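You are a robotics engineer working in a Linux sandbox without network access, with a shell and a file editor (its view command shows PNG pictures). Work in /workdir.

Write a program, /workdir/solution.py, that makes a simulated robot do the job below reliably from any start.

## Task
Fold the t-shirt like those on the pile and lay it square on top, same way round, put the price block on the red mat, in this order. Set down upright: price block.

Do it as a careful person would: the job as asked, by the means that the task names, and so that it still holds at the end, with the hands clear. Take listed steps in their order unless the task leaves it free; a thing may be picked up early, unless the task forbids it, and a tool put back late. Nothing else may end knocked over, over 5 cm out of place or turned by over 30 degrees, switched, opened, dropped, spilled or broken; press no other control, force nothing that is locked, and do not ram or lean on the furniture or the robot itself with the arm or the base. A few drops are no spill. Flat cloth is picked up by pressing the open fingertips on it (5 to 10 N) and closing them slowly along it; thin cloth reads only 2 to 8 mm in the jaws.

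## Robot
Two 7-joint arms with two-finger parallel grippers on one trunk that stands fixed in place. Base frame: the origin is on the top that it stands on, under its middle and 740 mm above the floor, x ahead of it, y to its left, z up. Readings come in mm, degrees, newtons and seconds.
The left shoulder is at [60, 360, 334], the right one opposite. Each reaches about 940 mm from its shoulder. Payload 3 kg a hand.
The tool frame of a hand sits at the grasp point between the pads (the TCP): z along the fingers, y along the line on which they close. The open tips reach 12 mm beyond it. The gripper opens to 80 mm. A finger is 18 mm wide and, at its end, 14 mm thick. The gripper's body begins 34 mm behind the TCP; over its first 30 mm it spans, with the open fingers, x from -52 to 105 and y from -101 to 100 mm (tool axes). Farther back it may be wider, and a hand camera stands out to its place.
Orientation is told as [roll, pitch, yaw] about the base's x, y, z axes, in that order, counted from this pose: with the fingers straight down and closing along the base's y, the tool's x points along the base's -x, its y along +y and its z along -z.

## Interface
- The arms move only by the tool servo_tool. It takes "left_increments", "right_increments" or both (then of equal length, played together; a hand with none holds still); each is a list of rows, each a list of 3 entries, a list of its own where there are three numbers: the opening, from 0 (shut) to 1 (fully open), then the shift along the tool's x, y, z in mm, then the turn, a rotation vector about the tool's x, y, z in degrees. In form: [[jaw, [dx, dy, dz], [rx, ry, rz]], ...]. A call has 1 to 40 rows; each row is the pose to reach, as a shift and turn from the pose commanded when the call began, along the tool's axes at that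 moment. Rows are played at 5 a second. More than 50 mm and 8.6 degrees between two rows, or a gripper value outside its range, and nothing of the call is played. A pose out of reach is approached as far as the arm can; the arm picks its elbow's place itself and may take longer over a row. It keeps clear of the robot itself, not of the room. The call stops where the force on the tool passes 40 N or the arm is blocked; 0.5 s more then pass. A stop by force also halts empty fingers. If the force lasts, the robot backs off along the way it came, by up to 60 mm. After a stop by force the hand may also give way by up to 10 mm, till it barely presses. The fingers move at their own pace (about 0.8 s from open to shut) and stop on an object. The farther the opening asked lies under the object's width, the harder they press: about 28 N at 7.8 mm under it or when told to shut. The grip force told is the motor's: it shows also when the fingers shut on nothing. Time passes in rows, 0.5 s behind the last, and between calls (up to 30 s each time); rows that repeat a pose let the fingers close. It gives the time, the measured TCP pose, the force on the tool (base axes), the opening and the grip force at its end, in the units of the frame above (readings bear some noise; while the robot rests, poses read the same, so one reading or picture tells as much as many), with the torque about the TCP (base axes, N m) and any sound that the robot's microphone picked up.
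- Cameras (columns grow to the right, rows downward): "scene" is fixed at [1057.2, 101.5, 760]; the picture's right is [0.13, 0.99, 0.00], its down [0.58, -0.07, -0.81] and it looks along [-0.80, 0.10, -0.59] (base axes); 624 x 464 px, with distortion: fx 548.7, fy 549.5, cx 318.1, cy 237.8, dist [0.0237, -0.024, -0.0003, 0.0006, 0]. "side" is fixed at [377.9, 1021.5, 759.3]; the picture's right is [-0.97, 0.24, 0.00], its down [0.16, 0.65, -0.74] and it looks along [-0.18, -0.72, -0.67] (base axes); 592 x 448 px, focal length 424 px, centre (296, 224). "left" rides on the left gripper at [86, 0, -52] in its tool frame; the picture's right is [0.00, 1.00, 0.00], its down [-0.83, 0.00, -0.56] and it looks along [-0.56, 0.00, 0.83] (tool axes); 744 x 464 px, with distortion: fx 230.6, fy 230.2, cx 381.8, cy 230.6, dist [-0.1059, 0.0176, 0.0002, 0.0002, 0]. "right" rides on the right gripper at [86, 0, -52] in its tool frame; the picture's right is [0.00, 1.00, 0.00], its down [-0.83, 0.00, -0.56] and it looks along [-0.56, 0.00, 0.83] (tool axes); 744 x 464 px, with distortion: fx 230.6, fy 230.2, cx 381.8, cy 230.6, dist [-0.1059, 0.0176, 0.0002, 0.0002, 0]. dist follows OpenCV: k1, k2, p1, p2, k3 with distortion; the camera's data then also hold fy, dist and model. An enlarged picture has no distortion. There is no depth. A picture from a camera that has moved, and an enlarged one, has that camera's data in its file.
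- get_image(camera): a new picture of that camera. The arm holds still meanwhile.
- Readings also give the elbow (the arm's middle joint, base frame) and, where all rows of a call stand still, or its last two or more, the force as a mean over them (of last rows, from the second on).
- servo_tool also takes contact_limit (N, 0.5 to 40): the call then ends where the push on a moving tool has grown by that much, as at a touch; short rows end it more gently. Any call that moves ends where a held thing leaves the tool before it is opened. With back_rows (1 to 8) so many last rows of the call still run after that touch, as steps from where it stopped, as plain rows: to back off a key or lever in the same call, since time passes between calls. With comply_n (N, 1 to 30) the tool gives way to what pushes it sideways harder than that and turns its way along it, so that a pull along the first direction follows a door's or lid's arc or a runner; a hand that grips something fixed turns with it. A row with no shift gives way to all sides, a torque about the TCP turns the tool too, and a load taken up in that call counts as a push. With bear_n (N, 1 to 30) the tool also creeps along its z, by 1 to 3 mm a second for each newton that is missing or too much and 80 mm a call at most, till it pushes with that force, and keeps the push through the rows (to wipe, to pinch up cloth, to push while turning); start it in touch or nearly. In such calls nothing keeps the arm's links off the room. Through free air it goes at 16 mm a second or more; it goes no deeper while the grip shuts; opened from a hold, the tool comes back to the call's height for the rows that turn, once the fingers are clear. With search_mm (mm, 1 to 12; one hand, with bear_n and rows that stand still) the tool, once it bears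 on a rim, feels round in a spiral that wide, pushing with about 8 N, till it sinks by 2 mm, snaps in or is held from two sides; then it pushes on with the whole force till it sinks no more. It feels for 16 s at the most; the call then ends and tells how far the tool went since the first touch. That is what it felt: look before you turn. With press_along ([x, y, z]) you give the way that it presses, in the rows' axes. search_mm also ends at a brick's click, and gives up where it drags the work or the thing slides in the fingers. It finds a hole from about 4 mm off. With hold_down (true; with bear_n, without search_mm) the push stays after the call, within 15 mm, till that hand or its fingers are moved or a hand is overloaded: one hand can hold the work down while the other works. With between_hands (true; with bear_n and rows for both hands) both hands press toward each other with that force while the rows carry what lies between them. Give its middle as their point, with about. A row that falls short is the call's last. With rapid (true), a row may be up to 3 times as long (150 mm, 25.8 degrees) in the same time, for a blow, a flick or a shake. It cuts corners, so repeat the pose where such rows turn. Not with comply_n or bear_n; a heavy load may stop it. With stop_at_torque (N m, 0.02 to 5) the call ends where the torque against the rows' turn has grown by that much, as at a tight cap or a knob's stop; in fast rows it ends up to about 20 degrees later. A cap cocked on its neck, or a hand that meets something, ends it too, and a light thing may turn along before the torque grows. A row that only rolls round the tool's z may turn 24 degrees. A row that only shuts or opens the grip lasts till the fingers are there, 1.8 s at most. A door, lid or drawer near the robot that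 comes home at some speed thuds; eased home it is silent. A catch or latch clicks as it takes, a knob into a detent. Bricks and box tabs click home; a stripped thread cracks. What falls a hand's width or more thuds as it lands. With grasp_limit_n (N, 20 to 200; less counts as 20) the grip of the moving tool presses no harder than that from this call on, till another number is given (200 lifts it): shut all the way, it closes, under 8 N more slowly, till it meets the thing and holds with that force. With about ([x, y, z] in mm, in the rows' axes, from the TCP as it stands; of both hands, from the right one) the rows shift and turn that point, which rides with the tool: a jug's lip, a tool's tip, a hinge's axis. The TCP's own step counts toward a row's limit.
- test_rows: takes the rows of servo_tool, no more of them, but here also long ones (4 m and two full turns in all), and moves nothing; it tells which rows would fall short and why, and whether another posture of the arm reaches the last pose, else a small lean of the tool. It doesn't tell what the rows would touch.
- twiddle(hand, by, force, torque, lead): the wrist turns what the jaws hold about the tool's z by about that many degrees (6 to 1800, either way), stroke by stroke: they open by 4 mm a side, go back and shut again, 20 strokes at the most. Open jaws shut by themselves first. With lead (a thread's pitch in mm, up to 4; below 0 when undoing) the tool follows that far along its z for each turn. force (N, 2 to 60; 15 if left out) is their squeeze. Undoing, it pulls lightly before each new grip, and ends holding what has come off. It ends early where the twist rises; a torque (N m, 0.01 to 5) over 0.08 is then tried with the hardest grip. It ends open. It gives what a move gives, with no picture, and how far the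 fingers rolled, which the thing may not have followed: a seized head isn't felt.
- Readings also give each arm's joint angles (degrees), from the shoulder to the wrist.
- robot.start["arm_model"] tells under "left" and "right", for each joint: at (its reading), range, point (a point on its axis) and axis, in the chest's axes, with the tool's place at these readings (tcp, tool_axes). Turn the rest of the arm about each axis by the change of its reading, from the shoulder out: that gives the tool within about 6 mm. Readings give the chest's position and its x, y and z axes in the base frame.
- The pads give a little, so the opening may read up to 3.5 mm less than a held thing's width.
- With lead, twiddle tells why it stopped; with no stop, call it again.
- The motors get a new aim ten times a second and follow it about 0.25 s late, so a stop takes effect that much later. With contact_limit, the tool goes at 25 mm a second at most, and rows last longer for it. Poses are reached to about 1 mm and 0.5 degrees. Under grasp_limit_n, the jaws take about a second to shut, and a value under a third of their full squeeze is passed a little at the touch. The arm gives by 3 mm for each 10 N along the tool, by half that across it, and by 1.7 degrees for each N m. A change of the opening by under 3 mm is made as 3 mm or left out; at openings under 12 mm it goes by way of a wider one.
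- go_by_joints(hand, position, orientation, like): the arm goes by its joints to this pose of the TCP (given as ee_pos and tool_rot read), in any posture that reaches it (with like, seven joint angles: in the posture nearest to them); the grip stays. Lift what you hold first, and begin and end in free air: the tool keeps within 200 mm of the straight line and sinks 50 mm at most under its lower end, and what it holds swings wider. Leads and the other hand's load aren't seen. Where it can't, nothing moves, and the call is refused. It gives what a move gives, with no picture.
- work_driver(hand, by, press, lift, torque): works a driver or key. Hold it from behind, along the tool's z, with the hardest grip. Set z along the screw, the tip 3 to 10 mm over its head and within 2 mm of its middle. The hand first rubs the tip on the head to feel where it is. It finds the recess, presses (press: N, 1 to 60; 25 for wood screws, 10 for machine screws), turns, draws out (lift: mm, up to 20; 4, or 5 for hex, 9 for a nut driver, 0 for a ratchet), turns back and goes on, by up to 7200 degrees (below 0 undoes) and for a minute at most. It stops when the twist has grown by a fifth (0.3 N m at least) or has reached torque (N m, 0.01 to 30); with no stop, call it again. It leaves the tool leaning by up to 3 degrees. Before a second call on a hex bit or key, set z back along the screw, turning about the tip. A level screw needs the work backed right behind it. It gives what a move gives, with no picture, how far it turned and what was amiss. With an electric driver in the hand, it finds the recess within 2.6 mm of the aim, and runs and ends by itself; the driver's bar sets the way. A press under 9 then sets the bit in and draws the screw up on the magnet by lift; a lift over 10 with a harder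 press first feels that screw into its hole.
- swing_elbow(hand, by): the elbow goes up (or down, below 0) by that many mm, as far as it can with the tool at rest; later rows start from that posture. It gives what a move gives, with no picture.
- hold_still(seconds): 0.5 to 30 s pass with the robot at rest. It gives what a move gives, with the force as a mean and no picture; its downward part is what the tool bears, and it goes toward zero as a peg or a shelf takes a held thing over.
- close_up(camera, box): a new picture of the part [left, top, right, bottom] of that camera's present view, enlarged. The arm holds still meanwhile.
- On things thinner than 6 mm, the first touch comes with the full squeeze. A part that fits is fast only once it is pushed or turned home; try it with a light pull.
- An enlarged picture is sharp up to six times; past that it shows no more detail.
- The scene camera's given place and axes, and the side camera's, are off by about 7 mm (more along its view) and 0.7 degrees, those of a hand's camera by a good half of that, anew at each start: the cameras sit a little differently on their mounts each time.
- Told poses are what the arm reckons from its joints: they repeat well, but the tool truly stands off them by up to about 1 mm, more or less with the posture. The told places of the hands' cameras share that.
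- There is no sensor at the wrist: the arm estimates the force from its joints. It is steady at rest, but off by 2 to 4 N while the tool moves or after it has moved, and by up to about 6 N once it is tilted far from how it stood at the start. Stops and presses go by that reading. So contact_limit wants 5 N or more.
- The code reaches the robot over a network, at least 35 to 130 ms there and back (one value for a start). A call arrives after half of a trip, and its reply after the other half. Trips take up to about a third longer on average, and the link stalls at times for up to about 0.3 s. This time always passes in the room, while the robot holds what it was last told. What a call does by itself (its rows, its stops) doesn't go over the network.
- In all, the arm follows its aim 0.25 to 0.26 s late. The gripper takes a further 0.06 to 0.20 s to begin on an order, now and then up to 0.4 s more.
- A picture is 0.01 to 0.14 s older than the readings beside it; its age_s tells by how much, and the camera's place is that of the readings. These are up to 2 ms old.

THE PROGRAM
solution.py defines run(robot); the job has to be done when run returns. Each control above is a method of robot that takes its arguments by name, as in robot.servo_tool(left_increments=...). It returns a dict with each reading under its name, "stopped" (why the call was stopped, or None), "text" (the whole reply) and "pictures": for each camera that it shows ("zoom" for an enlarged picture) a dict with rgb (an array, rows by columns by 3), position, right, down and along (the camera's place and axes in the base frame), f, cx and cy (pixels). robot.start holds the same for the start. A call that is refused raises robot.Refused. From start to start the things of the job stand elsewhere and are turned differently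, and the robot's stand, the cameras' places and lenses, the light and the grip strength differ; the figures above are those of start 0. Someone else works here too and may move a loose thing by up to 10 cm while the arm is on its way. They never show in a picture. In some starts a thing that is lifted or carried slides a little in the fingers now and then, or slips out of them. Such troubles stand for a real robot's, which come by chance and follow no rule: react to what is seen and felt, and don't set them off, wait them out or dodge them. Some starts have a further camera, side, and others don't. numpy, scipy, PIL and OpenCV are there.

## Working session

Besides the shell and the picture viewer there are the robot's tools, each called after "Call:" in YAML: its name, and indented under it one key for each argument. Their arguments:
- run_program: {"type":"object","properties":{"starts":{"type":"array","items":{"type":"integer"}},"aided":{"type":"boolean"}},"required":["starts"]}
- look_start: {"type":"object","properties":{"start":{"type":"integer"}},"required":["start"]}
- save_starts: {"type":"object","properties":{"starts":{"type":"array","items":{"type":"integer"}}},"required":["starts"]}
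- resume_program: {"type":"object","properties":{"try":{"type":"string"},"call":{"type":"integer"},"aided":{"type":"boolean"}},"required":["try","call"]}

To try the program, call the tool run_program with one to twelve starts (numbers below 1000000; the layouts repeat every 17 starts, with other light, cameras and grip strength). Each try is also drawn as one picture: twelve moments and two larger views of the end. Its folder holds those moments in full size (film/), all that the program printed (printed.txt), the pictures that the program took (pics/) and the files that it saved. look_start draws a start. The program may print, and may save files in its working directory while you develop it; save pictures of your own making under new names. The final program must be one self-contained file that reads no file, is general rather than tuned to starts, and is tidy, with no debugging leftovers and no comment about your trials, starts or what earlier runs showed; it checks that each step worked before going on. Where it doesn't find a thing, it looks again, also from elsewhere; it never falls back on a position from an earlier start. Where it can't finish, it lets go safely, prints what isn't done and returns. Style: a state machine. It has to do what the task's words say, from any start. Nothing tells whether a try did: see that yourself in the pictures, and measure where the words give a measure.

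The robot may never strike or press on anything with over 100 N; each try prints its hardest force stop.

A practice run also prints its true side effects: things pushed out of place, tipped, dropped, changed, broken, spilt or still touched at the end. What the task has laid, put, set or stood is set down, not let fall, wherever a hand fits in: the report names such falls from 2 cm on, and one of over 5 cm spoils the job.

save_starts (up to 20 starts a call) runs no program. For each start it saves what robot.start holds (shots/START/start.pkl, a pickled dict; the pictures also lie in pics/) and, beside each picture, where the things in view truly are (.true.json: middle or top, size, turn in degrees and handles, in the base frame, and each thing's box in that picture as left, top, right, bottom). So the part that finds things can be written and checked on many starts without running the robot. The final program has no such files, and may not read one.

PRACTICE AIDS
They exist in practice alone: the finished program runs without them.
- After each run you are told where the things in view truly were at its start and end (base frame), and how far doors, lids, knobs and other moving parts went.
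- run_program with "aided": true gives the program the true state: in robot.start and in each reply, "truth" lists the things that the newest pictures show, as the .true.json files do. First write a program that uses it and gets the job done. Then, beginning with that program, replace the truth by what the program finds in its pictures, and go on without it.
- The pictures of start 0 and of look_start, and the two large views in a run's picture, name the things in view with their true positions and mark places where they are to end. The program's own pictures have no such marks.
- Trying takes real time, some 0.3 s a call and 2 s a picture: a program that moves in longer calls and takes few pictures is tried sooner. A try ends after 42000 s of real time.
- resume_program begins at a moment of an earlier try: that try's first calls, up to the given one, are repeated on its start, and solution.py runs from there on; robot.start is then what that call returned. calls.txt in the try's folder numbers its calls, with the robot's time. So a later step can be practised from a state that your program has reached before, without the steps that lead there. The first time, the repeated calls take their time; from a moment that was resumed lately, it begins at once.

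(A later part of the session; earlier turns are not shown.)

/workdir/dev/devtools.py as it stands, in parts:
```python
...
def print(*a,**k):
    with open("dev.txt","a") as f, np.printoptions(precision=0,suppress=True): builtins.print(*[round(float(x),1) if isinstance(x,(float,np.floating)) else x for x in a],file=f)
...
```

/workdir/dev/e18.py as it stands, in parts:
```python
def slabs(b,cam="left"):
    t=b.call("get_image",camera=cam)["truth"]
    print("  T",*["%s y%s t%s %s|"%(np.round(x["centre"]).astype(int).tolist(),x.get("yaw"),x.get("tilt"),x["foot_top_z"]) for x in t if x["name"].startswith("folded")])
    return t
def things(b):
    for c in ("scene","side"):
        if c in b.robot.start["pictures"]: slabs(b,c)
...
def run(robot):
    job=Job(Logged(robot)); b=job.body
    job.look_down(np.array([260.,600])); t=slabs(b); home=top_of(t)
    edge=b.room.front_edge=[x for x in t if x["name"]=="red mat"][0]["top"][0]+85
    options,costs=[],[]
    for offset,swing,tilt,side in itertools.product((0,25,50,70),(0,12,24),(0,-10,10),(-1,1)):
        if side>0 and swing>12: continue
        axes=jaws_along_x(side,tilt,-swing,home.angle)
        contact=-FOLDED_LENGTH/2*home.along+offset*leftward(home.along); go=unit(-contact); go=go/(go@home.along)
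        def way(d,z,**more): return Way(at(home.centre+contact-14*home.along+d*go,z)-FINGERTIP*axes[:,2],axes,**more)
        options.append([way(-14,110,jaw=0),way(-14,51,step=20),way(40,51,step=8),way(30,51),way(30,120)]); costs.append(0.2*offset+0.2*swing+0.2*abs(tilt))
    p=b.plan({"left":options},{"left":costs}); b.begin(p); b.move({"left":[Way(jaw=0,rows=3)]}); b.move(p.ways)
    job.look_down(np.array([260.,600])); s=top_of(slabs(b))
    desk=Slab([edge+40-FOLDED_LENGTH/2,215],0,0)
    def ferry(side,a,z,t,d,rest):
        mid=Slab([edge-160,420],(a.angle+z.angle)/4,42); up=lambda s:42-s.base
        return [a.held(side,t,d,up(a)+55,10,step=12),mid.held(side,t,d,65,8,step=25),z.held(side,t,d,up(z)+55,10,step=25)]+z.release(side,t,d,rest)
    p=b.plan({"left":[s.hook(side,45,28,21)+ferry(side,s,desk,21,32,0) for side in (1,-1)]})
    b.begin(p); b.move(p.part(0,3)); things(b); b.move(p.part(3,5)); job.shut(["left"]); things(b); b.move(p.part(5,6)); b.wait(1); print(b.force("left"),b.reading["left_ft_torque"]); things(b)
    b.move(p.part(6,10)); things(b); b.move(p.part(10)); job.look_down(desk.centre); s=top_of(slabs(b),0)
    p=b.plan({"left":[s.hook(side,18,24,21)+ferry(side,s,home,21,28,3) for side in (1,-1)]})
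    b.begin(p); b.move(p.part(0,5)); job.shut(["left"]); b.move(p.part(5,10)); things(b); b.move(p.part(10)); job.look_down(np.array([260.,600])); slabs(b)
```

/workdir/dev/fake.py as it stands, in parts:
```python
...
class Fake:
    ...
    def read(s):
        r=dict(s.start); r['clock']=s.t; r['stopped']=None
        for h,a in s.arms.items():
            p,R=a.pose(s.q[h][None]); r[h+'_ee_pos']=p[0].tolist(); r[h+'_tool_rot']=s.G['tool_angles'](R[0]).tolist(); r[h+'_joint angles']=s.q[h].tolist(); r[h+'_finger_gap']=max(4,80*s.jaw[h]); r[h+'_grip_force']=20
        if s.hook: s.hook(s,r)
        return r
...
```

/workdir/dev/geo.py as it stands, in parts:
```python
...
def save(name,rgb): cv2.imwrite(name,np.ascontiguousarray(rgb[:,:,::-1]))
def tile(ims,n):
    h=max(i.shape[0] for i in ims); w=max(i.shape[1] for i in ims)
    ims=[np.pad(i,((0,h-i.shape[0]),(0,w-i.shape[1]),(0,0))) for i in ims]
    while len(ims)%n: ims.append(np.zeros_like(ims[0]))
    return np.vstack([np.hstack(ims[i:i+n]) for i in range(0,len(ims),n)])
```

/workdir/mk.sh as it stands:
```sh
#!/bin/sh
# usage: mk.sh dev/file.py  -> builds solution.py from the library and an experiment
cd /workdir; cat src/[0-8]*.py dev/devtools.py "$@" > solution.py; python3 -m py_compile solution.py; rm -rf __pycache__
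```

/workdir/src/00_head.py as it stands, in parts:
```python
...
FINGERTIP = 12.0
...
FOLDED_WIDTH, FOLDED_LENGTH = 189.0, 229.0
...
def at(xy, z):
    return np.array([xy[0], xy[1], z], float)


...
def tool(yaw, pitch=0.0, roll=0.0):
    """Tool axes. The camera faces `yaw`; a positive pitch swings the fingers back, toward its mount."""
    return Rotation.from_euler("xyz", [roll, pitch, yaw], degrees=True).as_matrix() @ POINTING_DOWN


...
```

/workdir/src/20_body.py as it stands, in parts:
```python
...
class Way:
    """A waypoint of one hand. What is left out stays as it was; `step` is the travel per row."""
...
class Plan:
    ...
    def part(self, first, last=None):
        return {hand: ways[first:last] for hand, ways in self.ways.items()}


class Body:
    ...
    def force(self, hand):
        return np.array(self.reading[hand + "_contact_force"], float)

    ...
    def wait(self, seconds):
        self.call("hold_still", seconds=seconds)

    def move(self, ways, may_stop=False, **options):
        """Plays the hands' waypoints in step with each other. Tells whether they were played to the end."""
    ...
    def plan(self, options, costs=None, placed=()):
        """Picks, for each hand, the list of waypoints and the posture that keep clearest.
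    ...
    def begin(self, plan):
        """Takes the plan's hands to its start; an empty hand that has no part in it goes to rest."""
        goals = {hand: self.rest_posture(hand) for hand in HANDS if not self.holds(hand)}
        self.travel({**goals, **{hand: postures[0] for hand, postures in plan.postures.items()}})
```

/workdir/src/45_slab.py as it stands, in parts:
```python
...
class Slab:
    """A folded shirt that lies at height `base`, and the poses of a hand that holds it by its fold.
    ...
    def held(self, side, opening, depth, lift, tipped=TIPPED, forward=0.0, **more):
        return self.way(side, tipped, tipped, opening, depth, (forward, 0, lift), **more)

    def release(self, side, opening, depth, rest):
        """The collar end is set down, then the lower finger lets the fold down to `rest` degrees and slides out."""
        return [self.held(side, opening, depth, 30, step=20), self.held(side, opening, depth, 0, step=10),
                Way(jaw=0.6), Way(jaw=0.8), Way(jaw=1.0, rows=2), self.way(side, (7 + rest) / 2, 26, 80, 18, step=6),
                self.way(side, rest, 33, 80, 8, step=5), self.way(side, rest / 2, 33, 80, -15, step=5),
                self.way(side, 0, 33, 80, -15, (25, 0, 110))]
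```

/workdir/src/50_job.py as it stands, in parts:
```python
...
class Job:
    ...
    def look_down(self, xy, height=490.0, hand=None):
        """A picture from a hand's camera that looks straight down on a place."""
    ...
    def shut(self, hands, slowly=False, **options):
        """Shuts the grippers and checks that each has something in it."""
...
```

Call:
run_program:
  starts: [1,2,5,13]
  aided: true

```text
start 1: the program crashed; ended at 43 s after 30 calls; force stops 0; side effects: shop tees on the floor; shop tees was pushed out of place; shop tees was dropped, not set down; picture: runs/023_start1/film.png
truly, at the start (base frame, mm): yellow t-shirt middle [241.0, 34.0, 26.0], its own corners (two of the hem, then the upper outer ends) [[223.0, 40.0, 1.0], [257.0, -17.0, 1.0], [280.0, -53.0, 5.0], [174.0, 107.0, 1.0]], the middle of its top edge [242.0, -81.0, 1.0], 24% lying open; price block middle [311.0, 762.0, 18.0], turned -114.0 degrees; red mat top [347.0, 565.0, 3.0], turned 90.0 degrees; folded yellow t-shirt middle [192.0, 558.0, 52.0], turned 96.0 degrees; folded yellow t-shirt middle [185.0, 559.0, 31.0], turned 97.0 degrees; folded yellow t-shirt middle [180.0, 554.0, 10.0], turned 94.0 degrees
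truly, at the end (base frame, mm): yellow t-shirt middle [241.0, 34.0, 26.0], its own corners (two of the hem, then the upper outer ends) [[223.0, 40.0, 1.0], [257.0, -17.0, 1.0], [280.0, -53.0, 5.0], [174.0, 107.0, 1.0]], the middle of its top edge [242.0, -81.0, 1.0], 24% lying open; price block middle [311.0, 762.0, 18.0], turned -114.0 degrees; red mat top [347.0, 565.0, 3.0], turned 90.0 degrees
Traceback (most recent call last):
  File "solution.py", line 1297, in run
    b.move(p.part(6,10)); things(b); b.move(p.part(10)); job.look_down(desk.centre); s=top_of(slabs(b),0)
                                                                                       ~~~~~~^^^^^^^^^^^^
  File "solution.py", line 1276, in top_of
    x=min((x for x in t if x["name"].startswith("folded")),key=lambda x:abs(x["centre"][2]-base-10.5))
ValueError: min() iterable argument is empty

start 2: the program crashed; ended at 43 s after 30 calls; force stops 0; side effects: shop tees on the floor; shop tees was pushed out of place; shop tees was dropped, not set down; picture: runs/023_start2/film.png
truly, at the start (base frame, mm): yellow t-shirt middle [146.0, 8.0, 26.0], its own corners (two of the hem, then the upper outer ends) [[132.0, 21.0, 1.0], [140.0, -46.0, 1.0], [146.0, -87.0, 5.0], [115.0, 102.0, 1.0]], the middle of its top edge [100.0, -98.0, 1.0], 24% lying open; price block middle [277.0, 688.0, 18.0], turned -33.0 degrees; red mat top [347.0, 565.0, 3.0], turned 90.0 degrees; folded yellow t-shirt middle [64.0, 597.0, 52.0], turned 91.0 degrees; folded yellow t-shirt middle [58.0, 603.0, 31.0], turned 92.0 degrees; folded yellow t-shirt middle [55.0, 599.0, 10.0], turned 89.0 degrees
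truly, at the end (base frame, mm): yellow t-shirt middle [146.0, 8.0, 26.0], its own corners (two of the hem, then the upper outer ends) [[132.0, 21.0, 1.0], [140.0, -46.0, 1.0], [146.0, -87.0, 5.0], [115.0, 102.0, 1.0]], the middle of its top edge [100.0, -98.0, 1.0], 24% lying open; price block middle [277.0, 688.0, 18.0], turned -33.0 degrees; red mat top [347.0, 565.0, 3.0], turned 90.0 degrees
Traceback (most recent call last):
  File "solution.py", line 1297, in run
    b.move(p.part(6,10)); things(b); b.move(p.part(10)); job.look_down(desk.centre); s=top_of(slabs(b),0)
                                                                                       ~~~~~~^^^^^^^^^^^^
  File "solution.py", line 1276, in top_of
    x=min((x for x in t if x["name"].startswith("folded")),key=lambda x:abs(x["centre"][2]-base-10.5))
ValueError: min() iterable argument is empty

start 5: the program crashed; ended at 45 s after 30 calls; force stops 0; side effects: shop tees tipped; shop tees on the floor; shop tees was pushed out of place; shop tees was dropped, not set down; picture: runs/023_start5/film.png
truly, at the start (base frame, mm): yellow t-shirt middle [248.0, -52.0, 26.0], its own corners (two of the hem, then the upper outer ends) [[229.0, -50.0, 1.0], [277.0, -96.0, 1.0], [308.0, -125.0, 5.0], [164.0, 1.0, 1.0]], the middle of its top edge [280.0, -162.0, 1.0], 24% lying open; price block middle [399.0, 756.0, 18.0], turned -127.0 degrees; red mat top [397.0, 565.0, 3.0], turned 90.0 degrees; folded yellow t-shirt middle [177.0, 574.0, 52.0], turned 108.0 degrees; folded yellow t-shirt middle [171.0, 579.0, 31.0], turned 109.0 degrees; folded yellow t-shirt middle [167.0, 570.0, 10.0], turned 106.0 degrees
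truly, at the end (base frame, mm): yellow t-shirt middle [248.0, -52.0, 26.0], its own corners (two of the hem, then the upper outer ends) [[229.0, -50.0, 1.0], [277.0, -96.0, 1.0], [308.0, -125.0, 5.0], [164.0, 1.0, 1.0]], the middle of its top edge [280.0, -162.0, 1.0], 24% lying open; price block middle [399.0, 756.0, 18.0], turned -127.0 degrees; red mat top [397.0, 565.0, 3.0], turned 90.0 degrees
Traceback (most recent call last):
  File "solution.py", line 1297, in run
    b.move(p.part(6,10)); things(b); b.move(p.part(10)); job.look_down(desk.centre); s=top_of(slabs(b),0)
                                                                                       ~~~~~~^^^^^^^^^^^^
  File "solution.py", line 1276, in top_of
    x=min((x for x in t if x["name"].startswith("folded")),key=lambda x:abs(x["centre"][2]-base-10.5))
ValueError: min() iterable argument is empty

start 13: the program crashed; ended at 41 s after 30 calls; force stops 0; side effects: shop tees on the floor; shop tees was pushed out of place; shop tees was dropped, not set down; picture: runs/023_start13/film.png
truly, at the start (base frame, mm): yellow t-shirt middle [184.0, -95.0, 26.0], its own corners (two of the hem, then the upper outer ends) [[168.0, -86.0, 1.0], [192.0, -148.0, 1.0], [208.0, -187.0, 5.0], [131.0, -12.0, 1.0]], the middle of its top edge [167.0, -209.0, 1.0], 24% lying open; price block middle [425.0, 641.0, 18.0], turned 118.0 degrees; red mat top [397.0, 515.0, 3.0], turned 90.0 degrees; folded yellow t-shirt middle [214.0, 557.0, 52.0], turned 62.0 degrees; folded yellow t-shirt middle [216.0, 560.0, 31.0], turned 63.0 degrees; folded yellow t-shirt middle [208.0, 558.0, 10.0], turned 61.0 degrees
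truly, at the end (base frame, mm): yellow t-shirt middle [184.0, -95.0, 26.0], its own corners (two of the hem, then the upper outer ends) [[168.0, -86.0, 1.0], [192.0, -148.0, 1.0], [208.0, -187.0, 5.0], [131.0, -12.0, 1.0]], the middle of its top edge [167.0, -209.0, 1.0], 24% lying open; price block middle [425.0, 641.0, 18.0], turned 118.0 degrees; red mat top [397.0, 515.0, 3.0], turned 90.0 degrees
Traceback (most recent call last):
  File "solution.py", line 1297, in run
    b.move(p.part(6,10)); things(b); b.move(p.part(10)); job.look_down(desk.centre); s=top_of(slabs(b),0)
                                                                                       ~~~~~~^^^^^^^^^^^^
  File "solution.py", line 1276, in top_of
    x=min((x for x in t if x["name"].startswith("folded")),key=lambda x:abs(x["centre"][2]-base-10.5))
ValueError: min() iterable argument is empty
```

```bash
cd /workdir && for d in runs/023*_start1 runs/023*_start5; do echo $d; grep -v go_by $d/dev.txt | cut -c1-170; done; grep -h PLAN runs/023*_start2/dev.txt runs/023*_start13/dev.txt
```

```text
runs/023_start1
  T [192, 558, 52] y96.0 t0 [42.0, 62.0]| [185, 559, 31] y97.0 t0 [18.0, 43.0]| [180, 554, 10] y94.0 t0 [-2.0, 22.0]|
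PLAN run 24 {'l': 59}
  #6 servo t=10 (+2.0, real 1) L [44, 627, 120] [11, 24, 100] F[-1, 1, 0] gap 0.0/27.5 
  #7 servo t=14 (+3.5, real 3) L [89, 604, 131] [11, 24, 100] F[0, -1, -1] gap 0.0/27.2 
  #9 servo t=17 (+1.8, real 1) L [302, 600, 399] [0, 34, 0] F[0, 0, -1] gap 79.4/0.0 
  T [228, 545, 52] y97.0 t0 [42.0, 62.0]| [186, 559, 31] y97.0 t0 [18.0, 43.0]| [180, 554, 10] y94.0 t0 [-2.0, 22.0]|
PLAN run 34 {'l': 0}
  #13 servo t=23 (+2.2, real 1) L [302, 554, 56] [-45, 0, -83] F[0, 0, 0] gap 79.4/0.1 
  T [228, 545, 52] y97.0 t0 [42.0, 62.0]| [186, 559, 31] y97.0 t0 [18.0, 43.0]| [180, 554, 10] y94.0 t0 [-2.0, 22.0]|
  T [228, 545, 52] y97.0 t0 [42.0, 62.0]| [186, 559, 31] y97.0 t0 [18.0, 43.0]| [180, 554, 10] y94.0 t0 [-2.0, 22.0]|
  #16 servo t=25 (+2.1, real 2) L [312, 555, 106] [-75, 0, -83] F[0, 0, -1] gap 79.8/0.4 
  #17 servo t=26 (+1.7, real 2) L [312, 555, 106] [-75, 0, -83] F[0, 0, 0] gap 13.3/34.9 
  T [216, 543, 79] y97.0 t15 [39.0, 120.0]| [186, 559, 31] y97.0 t0 [18.0, 43.0]| [180, 554, 10] y94.0 t0 [-2.0, 22.0]|
  T [216, 543, 79] y97.0 t15 [39.0, 120.0]| [186, 559, 31] y97.0 t0 [18.0, 43.0]| [180, 554, 10] y94.0 t0 [-2.0, 22.0]|
  #20 servo t=28 (+1.7, real 2) L [317, 556, 144] [-80, 0, -83] F[0, 0, -1] gap 13.3/34.9 
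  #21 hold_ t=30 (+1.6, real 2) 
[-0.  0. -1.] [-0.15, 0.23, -0.24]
  T [219, 544, 126] y98.0 t10 [95.0, 156.0]| [186, 559, 31] y97.0 t0 [18.0, 43.0]| [180, 554, 10] y94.0 t0 [-2.0, 22.0]|
  T [219, 544, 126] y98.0 t10 [95.0, 156.0]| [186, 559, 31] y97.0 t0 [18.0, 43.0]| [180, 554, 10] y94.0 t0 [-2.0, 22.0]|
  #24 servo t=35 (+4.9, real 5) L [443, 215, 64] [-76, 0, -90] F[1, 0, 2] gap 12.9/34.6 
  T [347, 235, 38] y79.0 t15 [-6.0, 83.0]| [180, 554, 10] y94.0 t0 [-2.0, 22.0]| [186, 559, 31] y97.0 t0 [18.0, 43.0]|
  T [347, 235, 38] y79.0 t15 [-6.0, 83.0]| [180, 554, 10] y94.0 t0 [-2.0, 22.0]| [186, 559, 31] y97.0 t0 [18.0, 43.0]|
  #27 servo t=40 (+5.5, real 4) L [497, 215, 158] [-57, 0, -90] F[0, 0, -1] gap 80.2/0.1 
  T
runs/023_start5
  T [177, 574, 52] y108.0 t0 [42.0, 62.0]| [171, 579, 31] y109.0 t0 [18.0, 43.0]| [167, 570, 10] y106.0 t0 [-2.0, 22.0]|
PLAN run 20 {'l': 59}
  #6 servo t=9 (+2.0, real 1) L [17, 610, 121] [11, 24, 112] F[0, 1, 1] gap 0.0/34.4 
  #7 servo t=13 (+3.7, real 4) L [68, 598, 130] [11, 24, 112] F[0, 0, -1] gap 0.0/34.6 
  #9 servo t=17 (+1.8, real 1) L [302, 600, 399] [0, 34, 0] F[-1, 3, -2] gap 80.1/0.2 
  T [216, 569, 52] y110.0 t0 [42.0, 62.0]| [171, 579, 31] y109.0 t0 [18.0, 43.0]| [167, 570, 10] y106.0 t0 [-2.0, 22.0]|
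PLAN run 35 {'l': 0}
  #13 servo t=22 (+2.2, real 1) L [287, 594, 56] [-45, 0, -70] F[2, 1, -1] gap 80.1/0.1 
  T [216, 569, 52] y110.0 t0 [42.0, 62.0]| [171, 579, 31] y109.0 t0 [18.0, 43.0]| [167, 570, 10] y106.0 t0 [-2.0, 22.0]|
  T [216, 569, 52] y110.0 t0 [42.0, 62.0]| [171, 579, 31] y109.0 t0 [18.0, 43.0]| [167, 570, 10] y106.0 t0 [-2.0, 22.0]|
  #16 servo t=25 (+2.4, real 2) L [296, 598, 106] [-75, 0, -70] F[0, 0, -4] gap 80.1/0.1 
  #17 servo t=26 (+1.8, real 2) L [296, 598, 106] [-75, 0, -70] F[0, 0, -4] gap 12.9/45.3 
  T [205, 565, 80] y110.0 t15 [41.0, 119.0]| [171, 579, 31] y109.0 t0 [18.0, 43.0]| [167, 570, 10] y106.0 t0 [-2.0, 22.0]|
  T [205, 565, 80] y110.0 t15 [41.0, 119.0]| [171, 579, 31] y109.0 t0 [18.0, 43.0]| [167, 570, 10] y106.0 t0 [-2.0, 22.0]|
  #20 servo t=28 (+1.7, real 2) L [301, 599, 144] [-80, 0, -70] F[0, 0, -4] gap 12.9/45.7 
  #21 hold_ t=30 (+1.8, real 2) 
[-0.  0. -4.] [-0.18, 0.27, -0.21]
  T [208, 566, 125] y110.0 t11 [94.0, 157.0]| [171, 579, 31] y109.0 t0 [18.0, 43.0]| [167, 570, 10] y106.0 t0 [-2.0, 22.0]|
  T [208, 566, 125] y110.0 t11 [93.0, 157.0]| [171, 579, 31] y109.0 t0 [18.0, 43.0]| [167, 570, 10] y106.0 t0 [-2.0, 22.0]|
  #24 servo t=36 (+5.9, real 7) L [493, 215, 65] [-75, 0, -90] F[2, 0, -2] gap 12.6/44.5 
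  T [396, 215, 38] y90.0 t16 [-3.0, 78.0]|
  T [396, 215, 38] y90.0 t16 [-3.0, 78.0]|
  #27 servo t=42 (+5.9, real 5) L [548, 215, 159] [-57, 0, -90] F[0, 1, -3] gap 79.8/0.6 
  T
PLAN run 23 {'l': 14}
PLAN run 35 {'l': 0}
PLAN run 35 {'l': 27}
PLAN run 35 {'l': 0}
```

```bash
cd /workdir/dev && ls ../runs/023_start5/film ../runs/023_start5/pics/*.png | xargs -n1 basename | tr '\n' ' '; tail -12 ../runs/023_start5/calls.txt | cut -c1-150; python3 - <<'E'
import cv2,glob,numpy as np
from geo import *
ims=[]
for s in (5,1):
    fs=sorted(glob.glob('/workdir/runs/023_start%d/film/*.png'%s))[-4:]
    ims+=[cv2.resize(cv2.imread(f)[:,:,::-1],(400,300),interpolation=cv2.INTER_AREA) for f in fs]
save('/tmp/a.png',tile(ims,4))
E
```

```text
000_left.png 000_right.png 000_scene.png 000_side.png 003_left.png 004_left.png 012_left.png 013_left.png 017_scene.png 018_side.png 021_scene.png 022_side.png 025_scene.png 026_side.png 029_scene.png 030_side.png 034_left.png 035_left.png film: 00_0s.png 01_7s.png 02_13s.png 03_20s.png 04_22s.png 05_27s.png 06_27s.png 07_30s.png 08_36s.png 09_36s.png 10_42s.png 11_45s.png 19 26.8 s get_image
20 28.2 s servo_tool
21 30.0 s hold_still
22 30.1 s get_image
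23 30.3 s get_image
24 35.9 s servo_tool
25 36.1 s get_image
26 36.2 s get_image
27 41.8 s servo_tool
28 44.5 s go_by_joints
29 44.7 s get_image
30 44.8 s get_image
```

View /tmp/a.png

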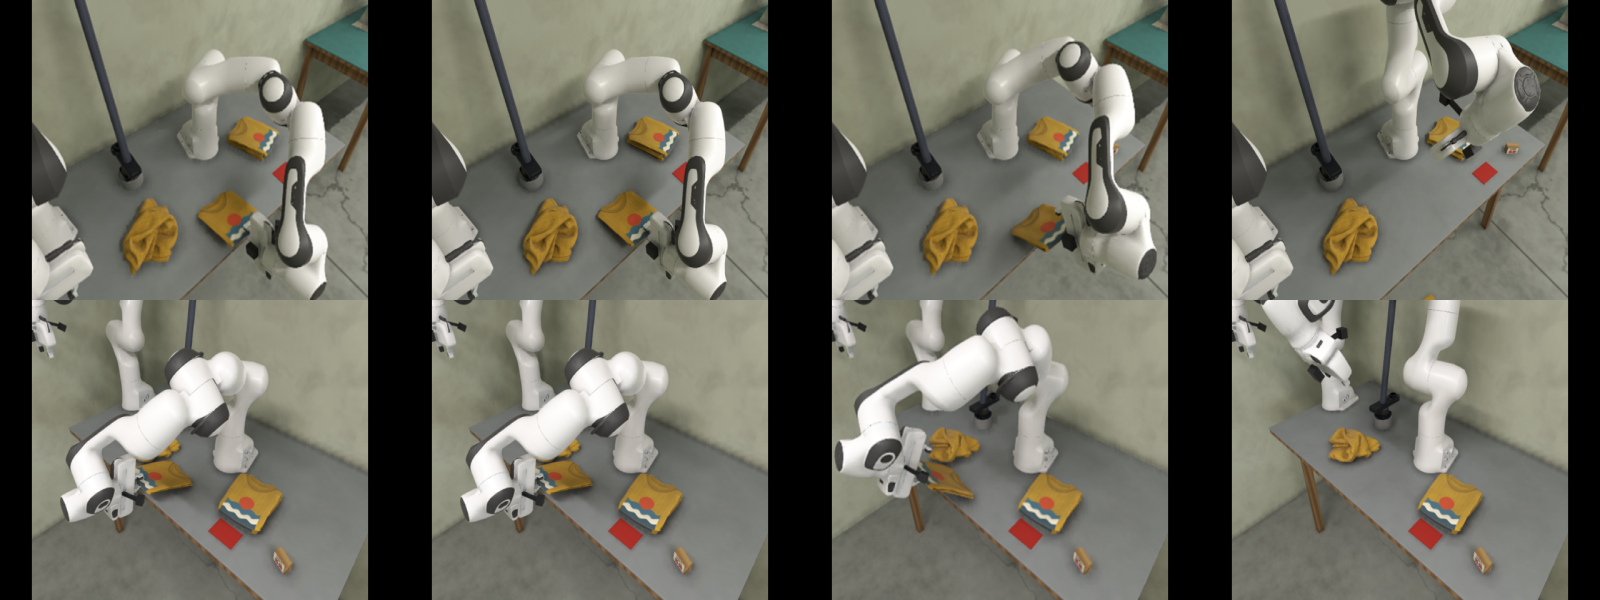

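```bash
cd /workdir && grep -h "gap 1[0-9]\.\|^\[" runs/023*_start2/dev.txt runs/023*_start13/dev.txt | cut -c1-130; python3 - <<'E'
s=open('src/45_slab.py').read()
s=s[:s.index('    def release(')]+'''    def release(self, side, slope, opening, depth):
        """The collar end is set down, then the lower finger lets the fold down and comes away from under it."""
        return [self.held(side, opening, depth, 30, step=20), self.held(side, opening, depth, 0, step=10),
                Way(jaw=0.6), Way(jaw=0.8), Way(jaw=1.0, rows=2),
                self.way(side, 4, (slope + self.TIPPED) / 2, 80, depth - 2, step=6),
                self.way(side, 0, slope, 80, depth - 4, (0, 0, -4), step=5), self.way(side, 0, slope, 80, depth, (52, 0, -4), step=12),
                self.way(side, 0, slope, 80, depth, (62, 0, 110))]


'''
open('src/45_slab.py','w').write(s)
s=open('dev/e18.py').read()
s=s.replace('def ferry(side,a,z,t,d,rest)','def ferry(side,a,z,t,d,slope)').replace('z.release(side,t,d,rest)','z.release(side,slope,t,d)')
s=s.replace('ferry(side,s,desk,21,32,0)','ferry(side,s,desk,21,32,30)').replace('ferry(side,s,home,21,28,3)','ferry(side,s,out,21,28,40)').replace(',215]',',260]')
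s=s.replace('    desk=Slab','    out=Slab(home.centre+36*home.along,home.angle,42)\n    desk=Slab')
s=s.replace('b.move(p.part(0,3)); things(b); b.move(p.part(3,5)); job.shut(["left"]); things(b); b.move(p.part(5,6)); b.wait(1); print(b.force("left"),b.reading["left_ft_torque"]); things(b)','b.move(p.part(0,5)); job.shut(["left"]); b.move(p.part(5,6))')
s=s.replace('things(b); b.move(p.part(10))','b.move(p.part(10))')
s+='''    options=[]
    for yaw,pitch in itertools.product((0,180),(0,10,20)):
        axes=tool(home.angle+yaw,pitch*np.cos(np.radians(yaw)))
        def way(d,z,**more): return Way(at(home.centre+(FOLDED_LENGTH/2+9+d)*home.along,z)-FINGERTIP*axes[:,2],axes,**more)
        options.append([way(65,120,jaw=1.0),way(65,49),way(0,49,step=8),way(25,49),way(35,130)])
    p=b.plan({"left":options},{"left":[0,3,6]*2}); b.begin(p); b.move(p.ways); job.look_down(np.array([260.,600])); slabs(b)
'''
open('dev/e18.py','w').write(s)
E
./mk.sh dev/e18.py
```

```text
  #17 servo t=26 (+2.0, real 2) L [187, 597, 106] [-75, 0, -90] F[-2, -2, -1] gap 13.8/24.2 
  #20 servo t=27 (+1.5, real 2) L [192, 597, 144] [-80, 0, -90] F[-2, -2, -2] gap 13.8/24.0 
[-3. -2. -2.] [-0.21, -0.08, -0.31]
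  #24 servo t=34 (+5.7, real 7) L [441, 214, 63] [-75, 0, -90] F[-3, -2, -2] gap 13.3/23.5 
  #17 servo t=24 (+1.8, real 2) L [316, 490, 106] [-75, 0, -119] F[-1, 0, -1] gap 12.5/43.0 
  #20 servo t=26 (+1.6, real 2) L [320, 487, 144] [-80, 0, -119] F[0, 0, 0] gap 12.5/41.9 
[-1. -1. -1.] [-0.23, 0.0, -0.22]
  #24 servo t=32 (+4.8, real 5) L [493, 216, 64] [-75, 0, -90] F[0, 1, 0] gap 12.9/42.1 
```

Call:
run_program:
  starts: [2,5,13,16]
  aided: true

```text
start 2: the program crashed; ended at 52 s after 24 calls; force stops 1, the hardest at 40 N; side effects: shop tees was pushed out of place; shop tees is still touched; picture: runs/024_start2/film.png
truly, at the start (base frame, mm): yellow t-shirt middle [146.0, 8.0, 26.0], its own corners (two of the hem, then the upper outer ends) [[132.0, 21.0, 1.0], [140.0, -46.0, 1.0], [146.0, -87.0, 5.0], [115.0, 102.0, 1.0]], the middle of its top edge [100.0, -98.0, 1.0], 24% lying open; price block middle [277.0, 688.0, 18.0], turned -33.0 degrees; red mat top [347.0, 565.0, 3.0], turned 90.0 degrees; folded yellow t-shirt middle [64.0, 597.0, 52.0], turned 91.0 degrees; folded yellow t-shirt middle [58.0, 603.0, 31.0], turned 92.0 degrees; folded yellow t-shirt middle [55.0, 599.0, 10.0], turned 89.0 degrees
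truly, at the end (base frame, mm): yellow t-shirt middle [146.0, 8.0, 26.0], its own corners (two of the hem, then the upper outer ends) [[132.0, 21.0, 1.0], [140.0, -46.0, 1.0], [146.0, -87.0, 5.0], [115.0, 102.0, 1.0]], the middle of its top edge [100.0, -98.0, 1.0], 24% lying open; price block middle [277.0, 688.0, 18.0], turned -33.0 degrees; red mat top [347.0, 565.0, 3.0], turned 90.0 degrees; folded yellow t-shirt middle [244.0, 445.0, 138.0], turned 106.0 degrees; folded yellow t-shirt middle [58.0, 603.0, 31.0], turned 92.0 degrees; folded yellow t-shirt middle [55.0, 599.0, 10.0], turned 89.0 degrees
Traceback (most recent call last):
  File "solution.py", line 1301, in run
    b.begin(p); b.move(p.part(0,5)); job.shut(["left"]); b.move(p.part(5,10)); b.move(p.part(10)); job.look_down(np.array([260.,600])); slabs(b)
                                                         ~~~~~~^^^^^^^^^^^^^^
  File "solution.py", line 341, in move
    raise Setback(stopped)
<run_path>.Setback: stopped in row 19 (left hand): the force on the tool passed its limit at 40 N (the readings are from after the stop); the commanded pose is now the measured one

start 5: the program ran to its end; ended at 73 s after 33 calls; force stops 0; side effects: none; picture: runs/024_start5/film.png
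truly, at the start (base frame, mm): yellow t-shirt middle [248.0, -52.0, 26.0], its own corners (two of the hem, then the upper outer ends) [[229.0, -50.0, 1.0], [277.0, -96.0, 1.0], [308.0, -125.0, 5.0], [164.0, 1.0, 1.0]], the middle of its top edge [280.0, -162.0, 1.0], 24% lying open; price block middle [399.0, 756.0, 18.0], turned -127.0 degrees; red mat top [397.0, 565.0, 3.0], turned 90.0 degrees; folded yellow t-shirt middle [177.0, 574.0, 52.0], turned 108.0 degrees; folded yellow t-shirt middle [171.0, 579.0, 31.0], turned 109.0 degrees; folded yellow t-shirt middle [167.0, 570.0, 10.0], turned 106.0 degrees
truly, at the end (base frame, mm): yellow t-shirt middle [248.0, -52.0, 26.0], its own corners (two of the hem, then the upper outer ends) [[229.0, -50.0, 1.0], [277.0, -96.0, 1.0], [308.0, -125.0, 5.0], [164.0, 1.0, 1.0]], the middle of its top edge [280.0, -162.0, 1.0], 24% lying open; price block middle [399.0, 756.0, 18.0], turned -127.0 degrees; red mat top [397.0, 565.0, 3.0], turned 90.0 degrees; folded yellow t-shirt middle [184.0, 577.0, 52.0], turned 108.0 degrees; folded yellow t-shirt middle [170.0, 579.0, 31.0], turned 109.0 degrees; folded yellow t-shirt middle [166.0, 570.0, 10.0], turned 106.0 degrees

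start 13: the program ran to its end; ended at 67 s after 33 calls; force stops 0; side effects: none; picture: runs/024_start13/film.png
truly, at the start (base frame, mm): yellow t-shirt middle [184.0, -95.0, 26.0], its own corners (two of the hem, then the upper outer ends) [[168.0, -86.0, 1.0], [192.0, -148.0, 1.0], [208.0, -187.0, 5.0], [131.0, -12.0, 1.0]], the middle of its top edge [167.0, -209.0, 1.0], 24% lying open; price block middle [425.0, 641.0, 18.0], turned 118.0 degrees; red mat top [397.0, 515.0, 3.0], turned 90.0 degrees; folded yellow t-shirt middle [214.0, 557.0, 52.0], turned 62.0 degrees; folded yellow t-shirt middle [216.0, 560.0, 31.0], turned 63.0 degrees; folded yellow t-shirt middle [208.0, 558.0, 10.0], turned 61.0 degrees
truly, at the end (base frame, mm): yellow t-shirt middle [184.0, -95.0, 26.0], its own corners (two of the hem, then the upper outer ends) [[168.0, -86.0, 1.0], [192.0, -148.0, 1.0], [208.0, -187.0, 5.0], [131.0, -12.0, 1.0]], the middle of its top edge [167.0, -209.0, 1.0], 24% lying open; price block middle [425.0, 641.0, 18.0], turned 118.0 degrees; red mat top [397.0, 515.0, 3.0], turned 90.0 degrees; folded yellow t-shirt middle [221.0, 554.0, 52.0], turned 62.0 degrees; folded yellow t-shirt middle [216.0, 560.0, 31.0], turned 63.0 degrees; folded yellow t-shirt middle [208.0, 558.0, 10.0], turned 61.0 degrees

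start 16: the program ran to its end; ended at 69 s after 33 calls; force stops 0; side effects: none; picture: runs/024_start16/film.png
truly, at the start (base frame, mm): yellow t-shirt middle [290.0, -196.0, 26.0], its own corners (two of the hem, then the upper outer ends) [[274.0, -185.0, 1.0], [293.0, -249.0, 1.0], [305.0, -289.0, 5.0], [244.0, -108.0, 1.0]], the middle of its top edge [262.0, -307.0, 1.0], 24% lying open; price block middle [334.0, 724.0, 18.0], turned 92.0 degrees; red mat top [397.0, 465.0, 3.0], turned 90.0 degrees; folded yellow t-shirt middle [178.0, 539.0, 52.0], turned 78.0 degrees; folded yellow t-shirt middle [177.0, 554.0, 31.0], turned 79.0 degrees; folded yellow t-shirt middle [171.0, 547.0, 10.0], turned 77.0 degrees
truly, at the end (base frame, mm): yellow t-shirt middle [290.0, -196.0, 26.0], its own corners (two of the hem, then the upper outer ends) [[274.0, -185.0, 1.0], [293.0, -249.0, 1.0], [305.0, -289.0, 5.0], [244.0, -108.0, 1.0]], the middle of its top edge [262.0, -307.0, 1.0], 24% lying open; price block middle [334.0, 724.0, 18.0], turned 92.0 degrees; red mat top [397.0, 465.0, 3.0], turned 90.0 degrees; folded yellow t-shirt middle [184.0, 537.0, 52.0], turned 78.0 degrees; folded yellow t-shirt middle [177.0, 554.0, 31.0], turned 79.0 degrees; folded yellow t-shirt middle [170.0, 547.0, 10.0], turned 77.0 degrees
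```

```bash
cd /workdir && for d in runs/024*; do echo $d; grep "^  T\|STOP\|PLAN\|gap 1[0-9]\." $d/dev.txt | sed 's/ \[[-0-9.]*, [-0-9.]*\]|/|/g' | cut -c1-150; done
```

```text
runs/024_start13
  T [214, 557, 52] y62.0 t0| [216, 560, 31] y63.0 t0| [208, 558, 10] y61.0 t0|
PLAN run 35 {'l': 27}
  T [243, 531, 52] y61.0 t0| [216, 560, 31] y63.0 t0| [208, 558, 10] y61.0 t0|
PLAN run 35 {'l': 0}
  #14 servo t=24 (+1.7, real 2) L [317, 489, 106] [-75, 0, -119] F[-1, -1, -2] gap 12.9/42.5 
  #15 servo t=25 (+1.4, real 2) L [321, 487, 143] [-80, 0, -119] F[0, 1, -2] gap 12.9/42.0 
  #16 servo t=29 (+4.2, real 5) L [492, 260, 65] [-75, 0, -90] F[0, 2, 1] gap 12.5/41.8 
  T [404, 260, 10] y89.0 t0|
PLAN run 21 {'l': 0}
  #23 servo t=46 (+1.8, real 2) L [492, 259, 65] [-75, 0, -91] F[1, 2, -2] gap 12.9/42.0 
  #24 servo t=51 (+5.3, real 6) L [323, 498, 107] [-75, 0, -118] F[0, 2, 0] gap 12.5/42.0 
  T [247, 540, 52] y62.0 t0| [216, 560, 31] y63.0 t0| [208, 558, 10] y61.0 t0|
PLAN run 35 {'l': 2}
  T [221, 554, 52] y62.0 t0| [216, 560, 31] y63.0 t0| [208, 558, 10] y61.0 t0|
runs/024_start16
  T [178, 539, 52] y78.0 t0| [177, 554, 31] y79.0 t0| [171, 547, 10] y77.0 t0|
PLAN run 27 {'l': 58}
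  T [207, 516, 52] y80.0 t0| [177, 554, 31] y79.0 t0| [171, 547, 10] y77.0 t0|
PLAN run 34 {'l': 0}
  #14 servo t=24 (+1.7, real 2) L [291, 501, 107] [-75, 0, -100] F[-3, 1, 0] gap 13.0/41.9 
  #15 servo t=26 (+1.4, real 2) L [296, 501, 144] [-80, 0, -100] F[-2, 0, -1] gap 12.8/42.3 
  #16 servo t=30 (+4.7, real 5) L [492, 260, 64] [-75, 0, -90] F[-2, 1, -1] gap 11.2/42.1 
  T [400, 266, 10] y87.0 t0|
PLAN run 21 {'l': 0}
  #23 servo t=47 (+2.1, real 2) L [489, 262, 65] [-75, 0, -93] F[-1, 2, -1] gap 13.0/42.1 
  #24 servo t=53 (+5.6, real 7) L [299, 513, 107] [-75, 0, -102] F[-4, 1, 0] gap 12.6/41.6 
  T [212, 531, 52] y78.0 t0| [177, 554, 31] y79.0 t0| [171, 547, 10] y77.0 t0|
PLAN run 31 {'l': 2}
  T [184, 537, 52] y78.0 t0| [177, 554, 31] y79.0 t0| [170, 547, 10] y77.0 t0|
runs/024_start2
  T [64, 597, 52] y91.0 t0| [58, 603, 31] y92.0 t0|
PLAN run 23 {'l': 14}
  T [102, 598, 52] y90.0 t0| [58, 603, 31] y92.0 t0|
PLAN run 35 {'l': 0}
  #14 servo t=24 (+1.7, real 2) L [187, 598, 106] [-75, 0, -90] F[-3, -2, -1] gap 13.8/24.2 
  #15 servo t=26 (+1.4, real 2) L [192, 598, 144] [-80, 0, -90] F[-3, -1, -3] gap 13.6/23.7 
  #16 servo t=31 (+5.4, real 6) L [443, 260, 64] [-75, 0, -90] F[-3, -3, -1] gap 13.6/23.7 
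  T [361, 292, 10] y72.0 t0|
PLAN run 21 {'l': 1}
  #23 servo t=48 (+1.8, real 2) L [445, 265, 66] [75, 0, 72] F[-2, -1, -3] gap 13.8/24.2 
  #24 servo t=52 (+4.2, real 5) L [326, 465, 147] [81, 0, 88] F[0, 0, -4] gap 12.4/22.5 STOP stopped in row 19 (left hand): the force on the tool pass
runs/024_start5
  T [177, 574, 52] y108.0 t0| [171, 579, 31] y109.0 t0| [167, 570, 10] y106.0 t0|
PLAN run 20 {'l': 59}
  T [216, 569, 52] y109.0 t0| [171, 579, 31] y109.0 t0| [167, 570, 10] y106.0 t0|
PLAN run 35 {'l': 0}
  #14 servo t=26 (+1.8, real 2) L [296, 597, 106] [-75, 0, -71] F[1, 0, -3] gap 12.9/45.6 
  #15 servo t=27 (+1.5, real 2) L [300, 598, 144] [-80, 0, -71] F[1, 2, -4] gap 12.9/45.3 
  #16 servo t=32 (+5.2, real 6) L [494, 261, 64] [-76, 0, -90] F[0, 2, -1] gap 12.6/45.2 
  T [407, 261, 10] y90.0 t0|
PLAN run 21 {'l': 1}
  #23 servo t=49 (+1.8, real 2) L [496, 262, 65] [75, 0, 90] F[1, 2, -2] gap 12.9/45.0 
  #24 servo t=56 (+6.4, real 8) L [295, 613, 108] [75, 0, 108] F[1, 1, -2] gap 12.6/45.3 
  T [211, 585, 52] y108.0 t0| [171, 579, 31] y109.0 t0| [167, 570, 10] y106.0 t0|
PLAN run 35 {'l': 1}
  T [184, 577, 52] y108.0 t0| [170, 579, 31] y109.0 t0| [166, 570, 10] y106.0 t0|
```

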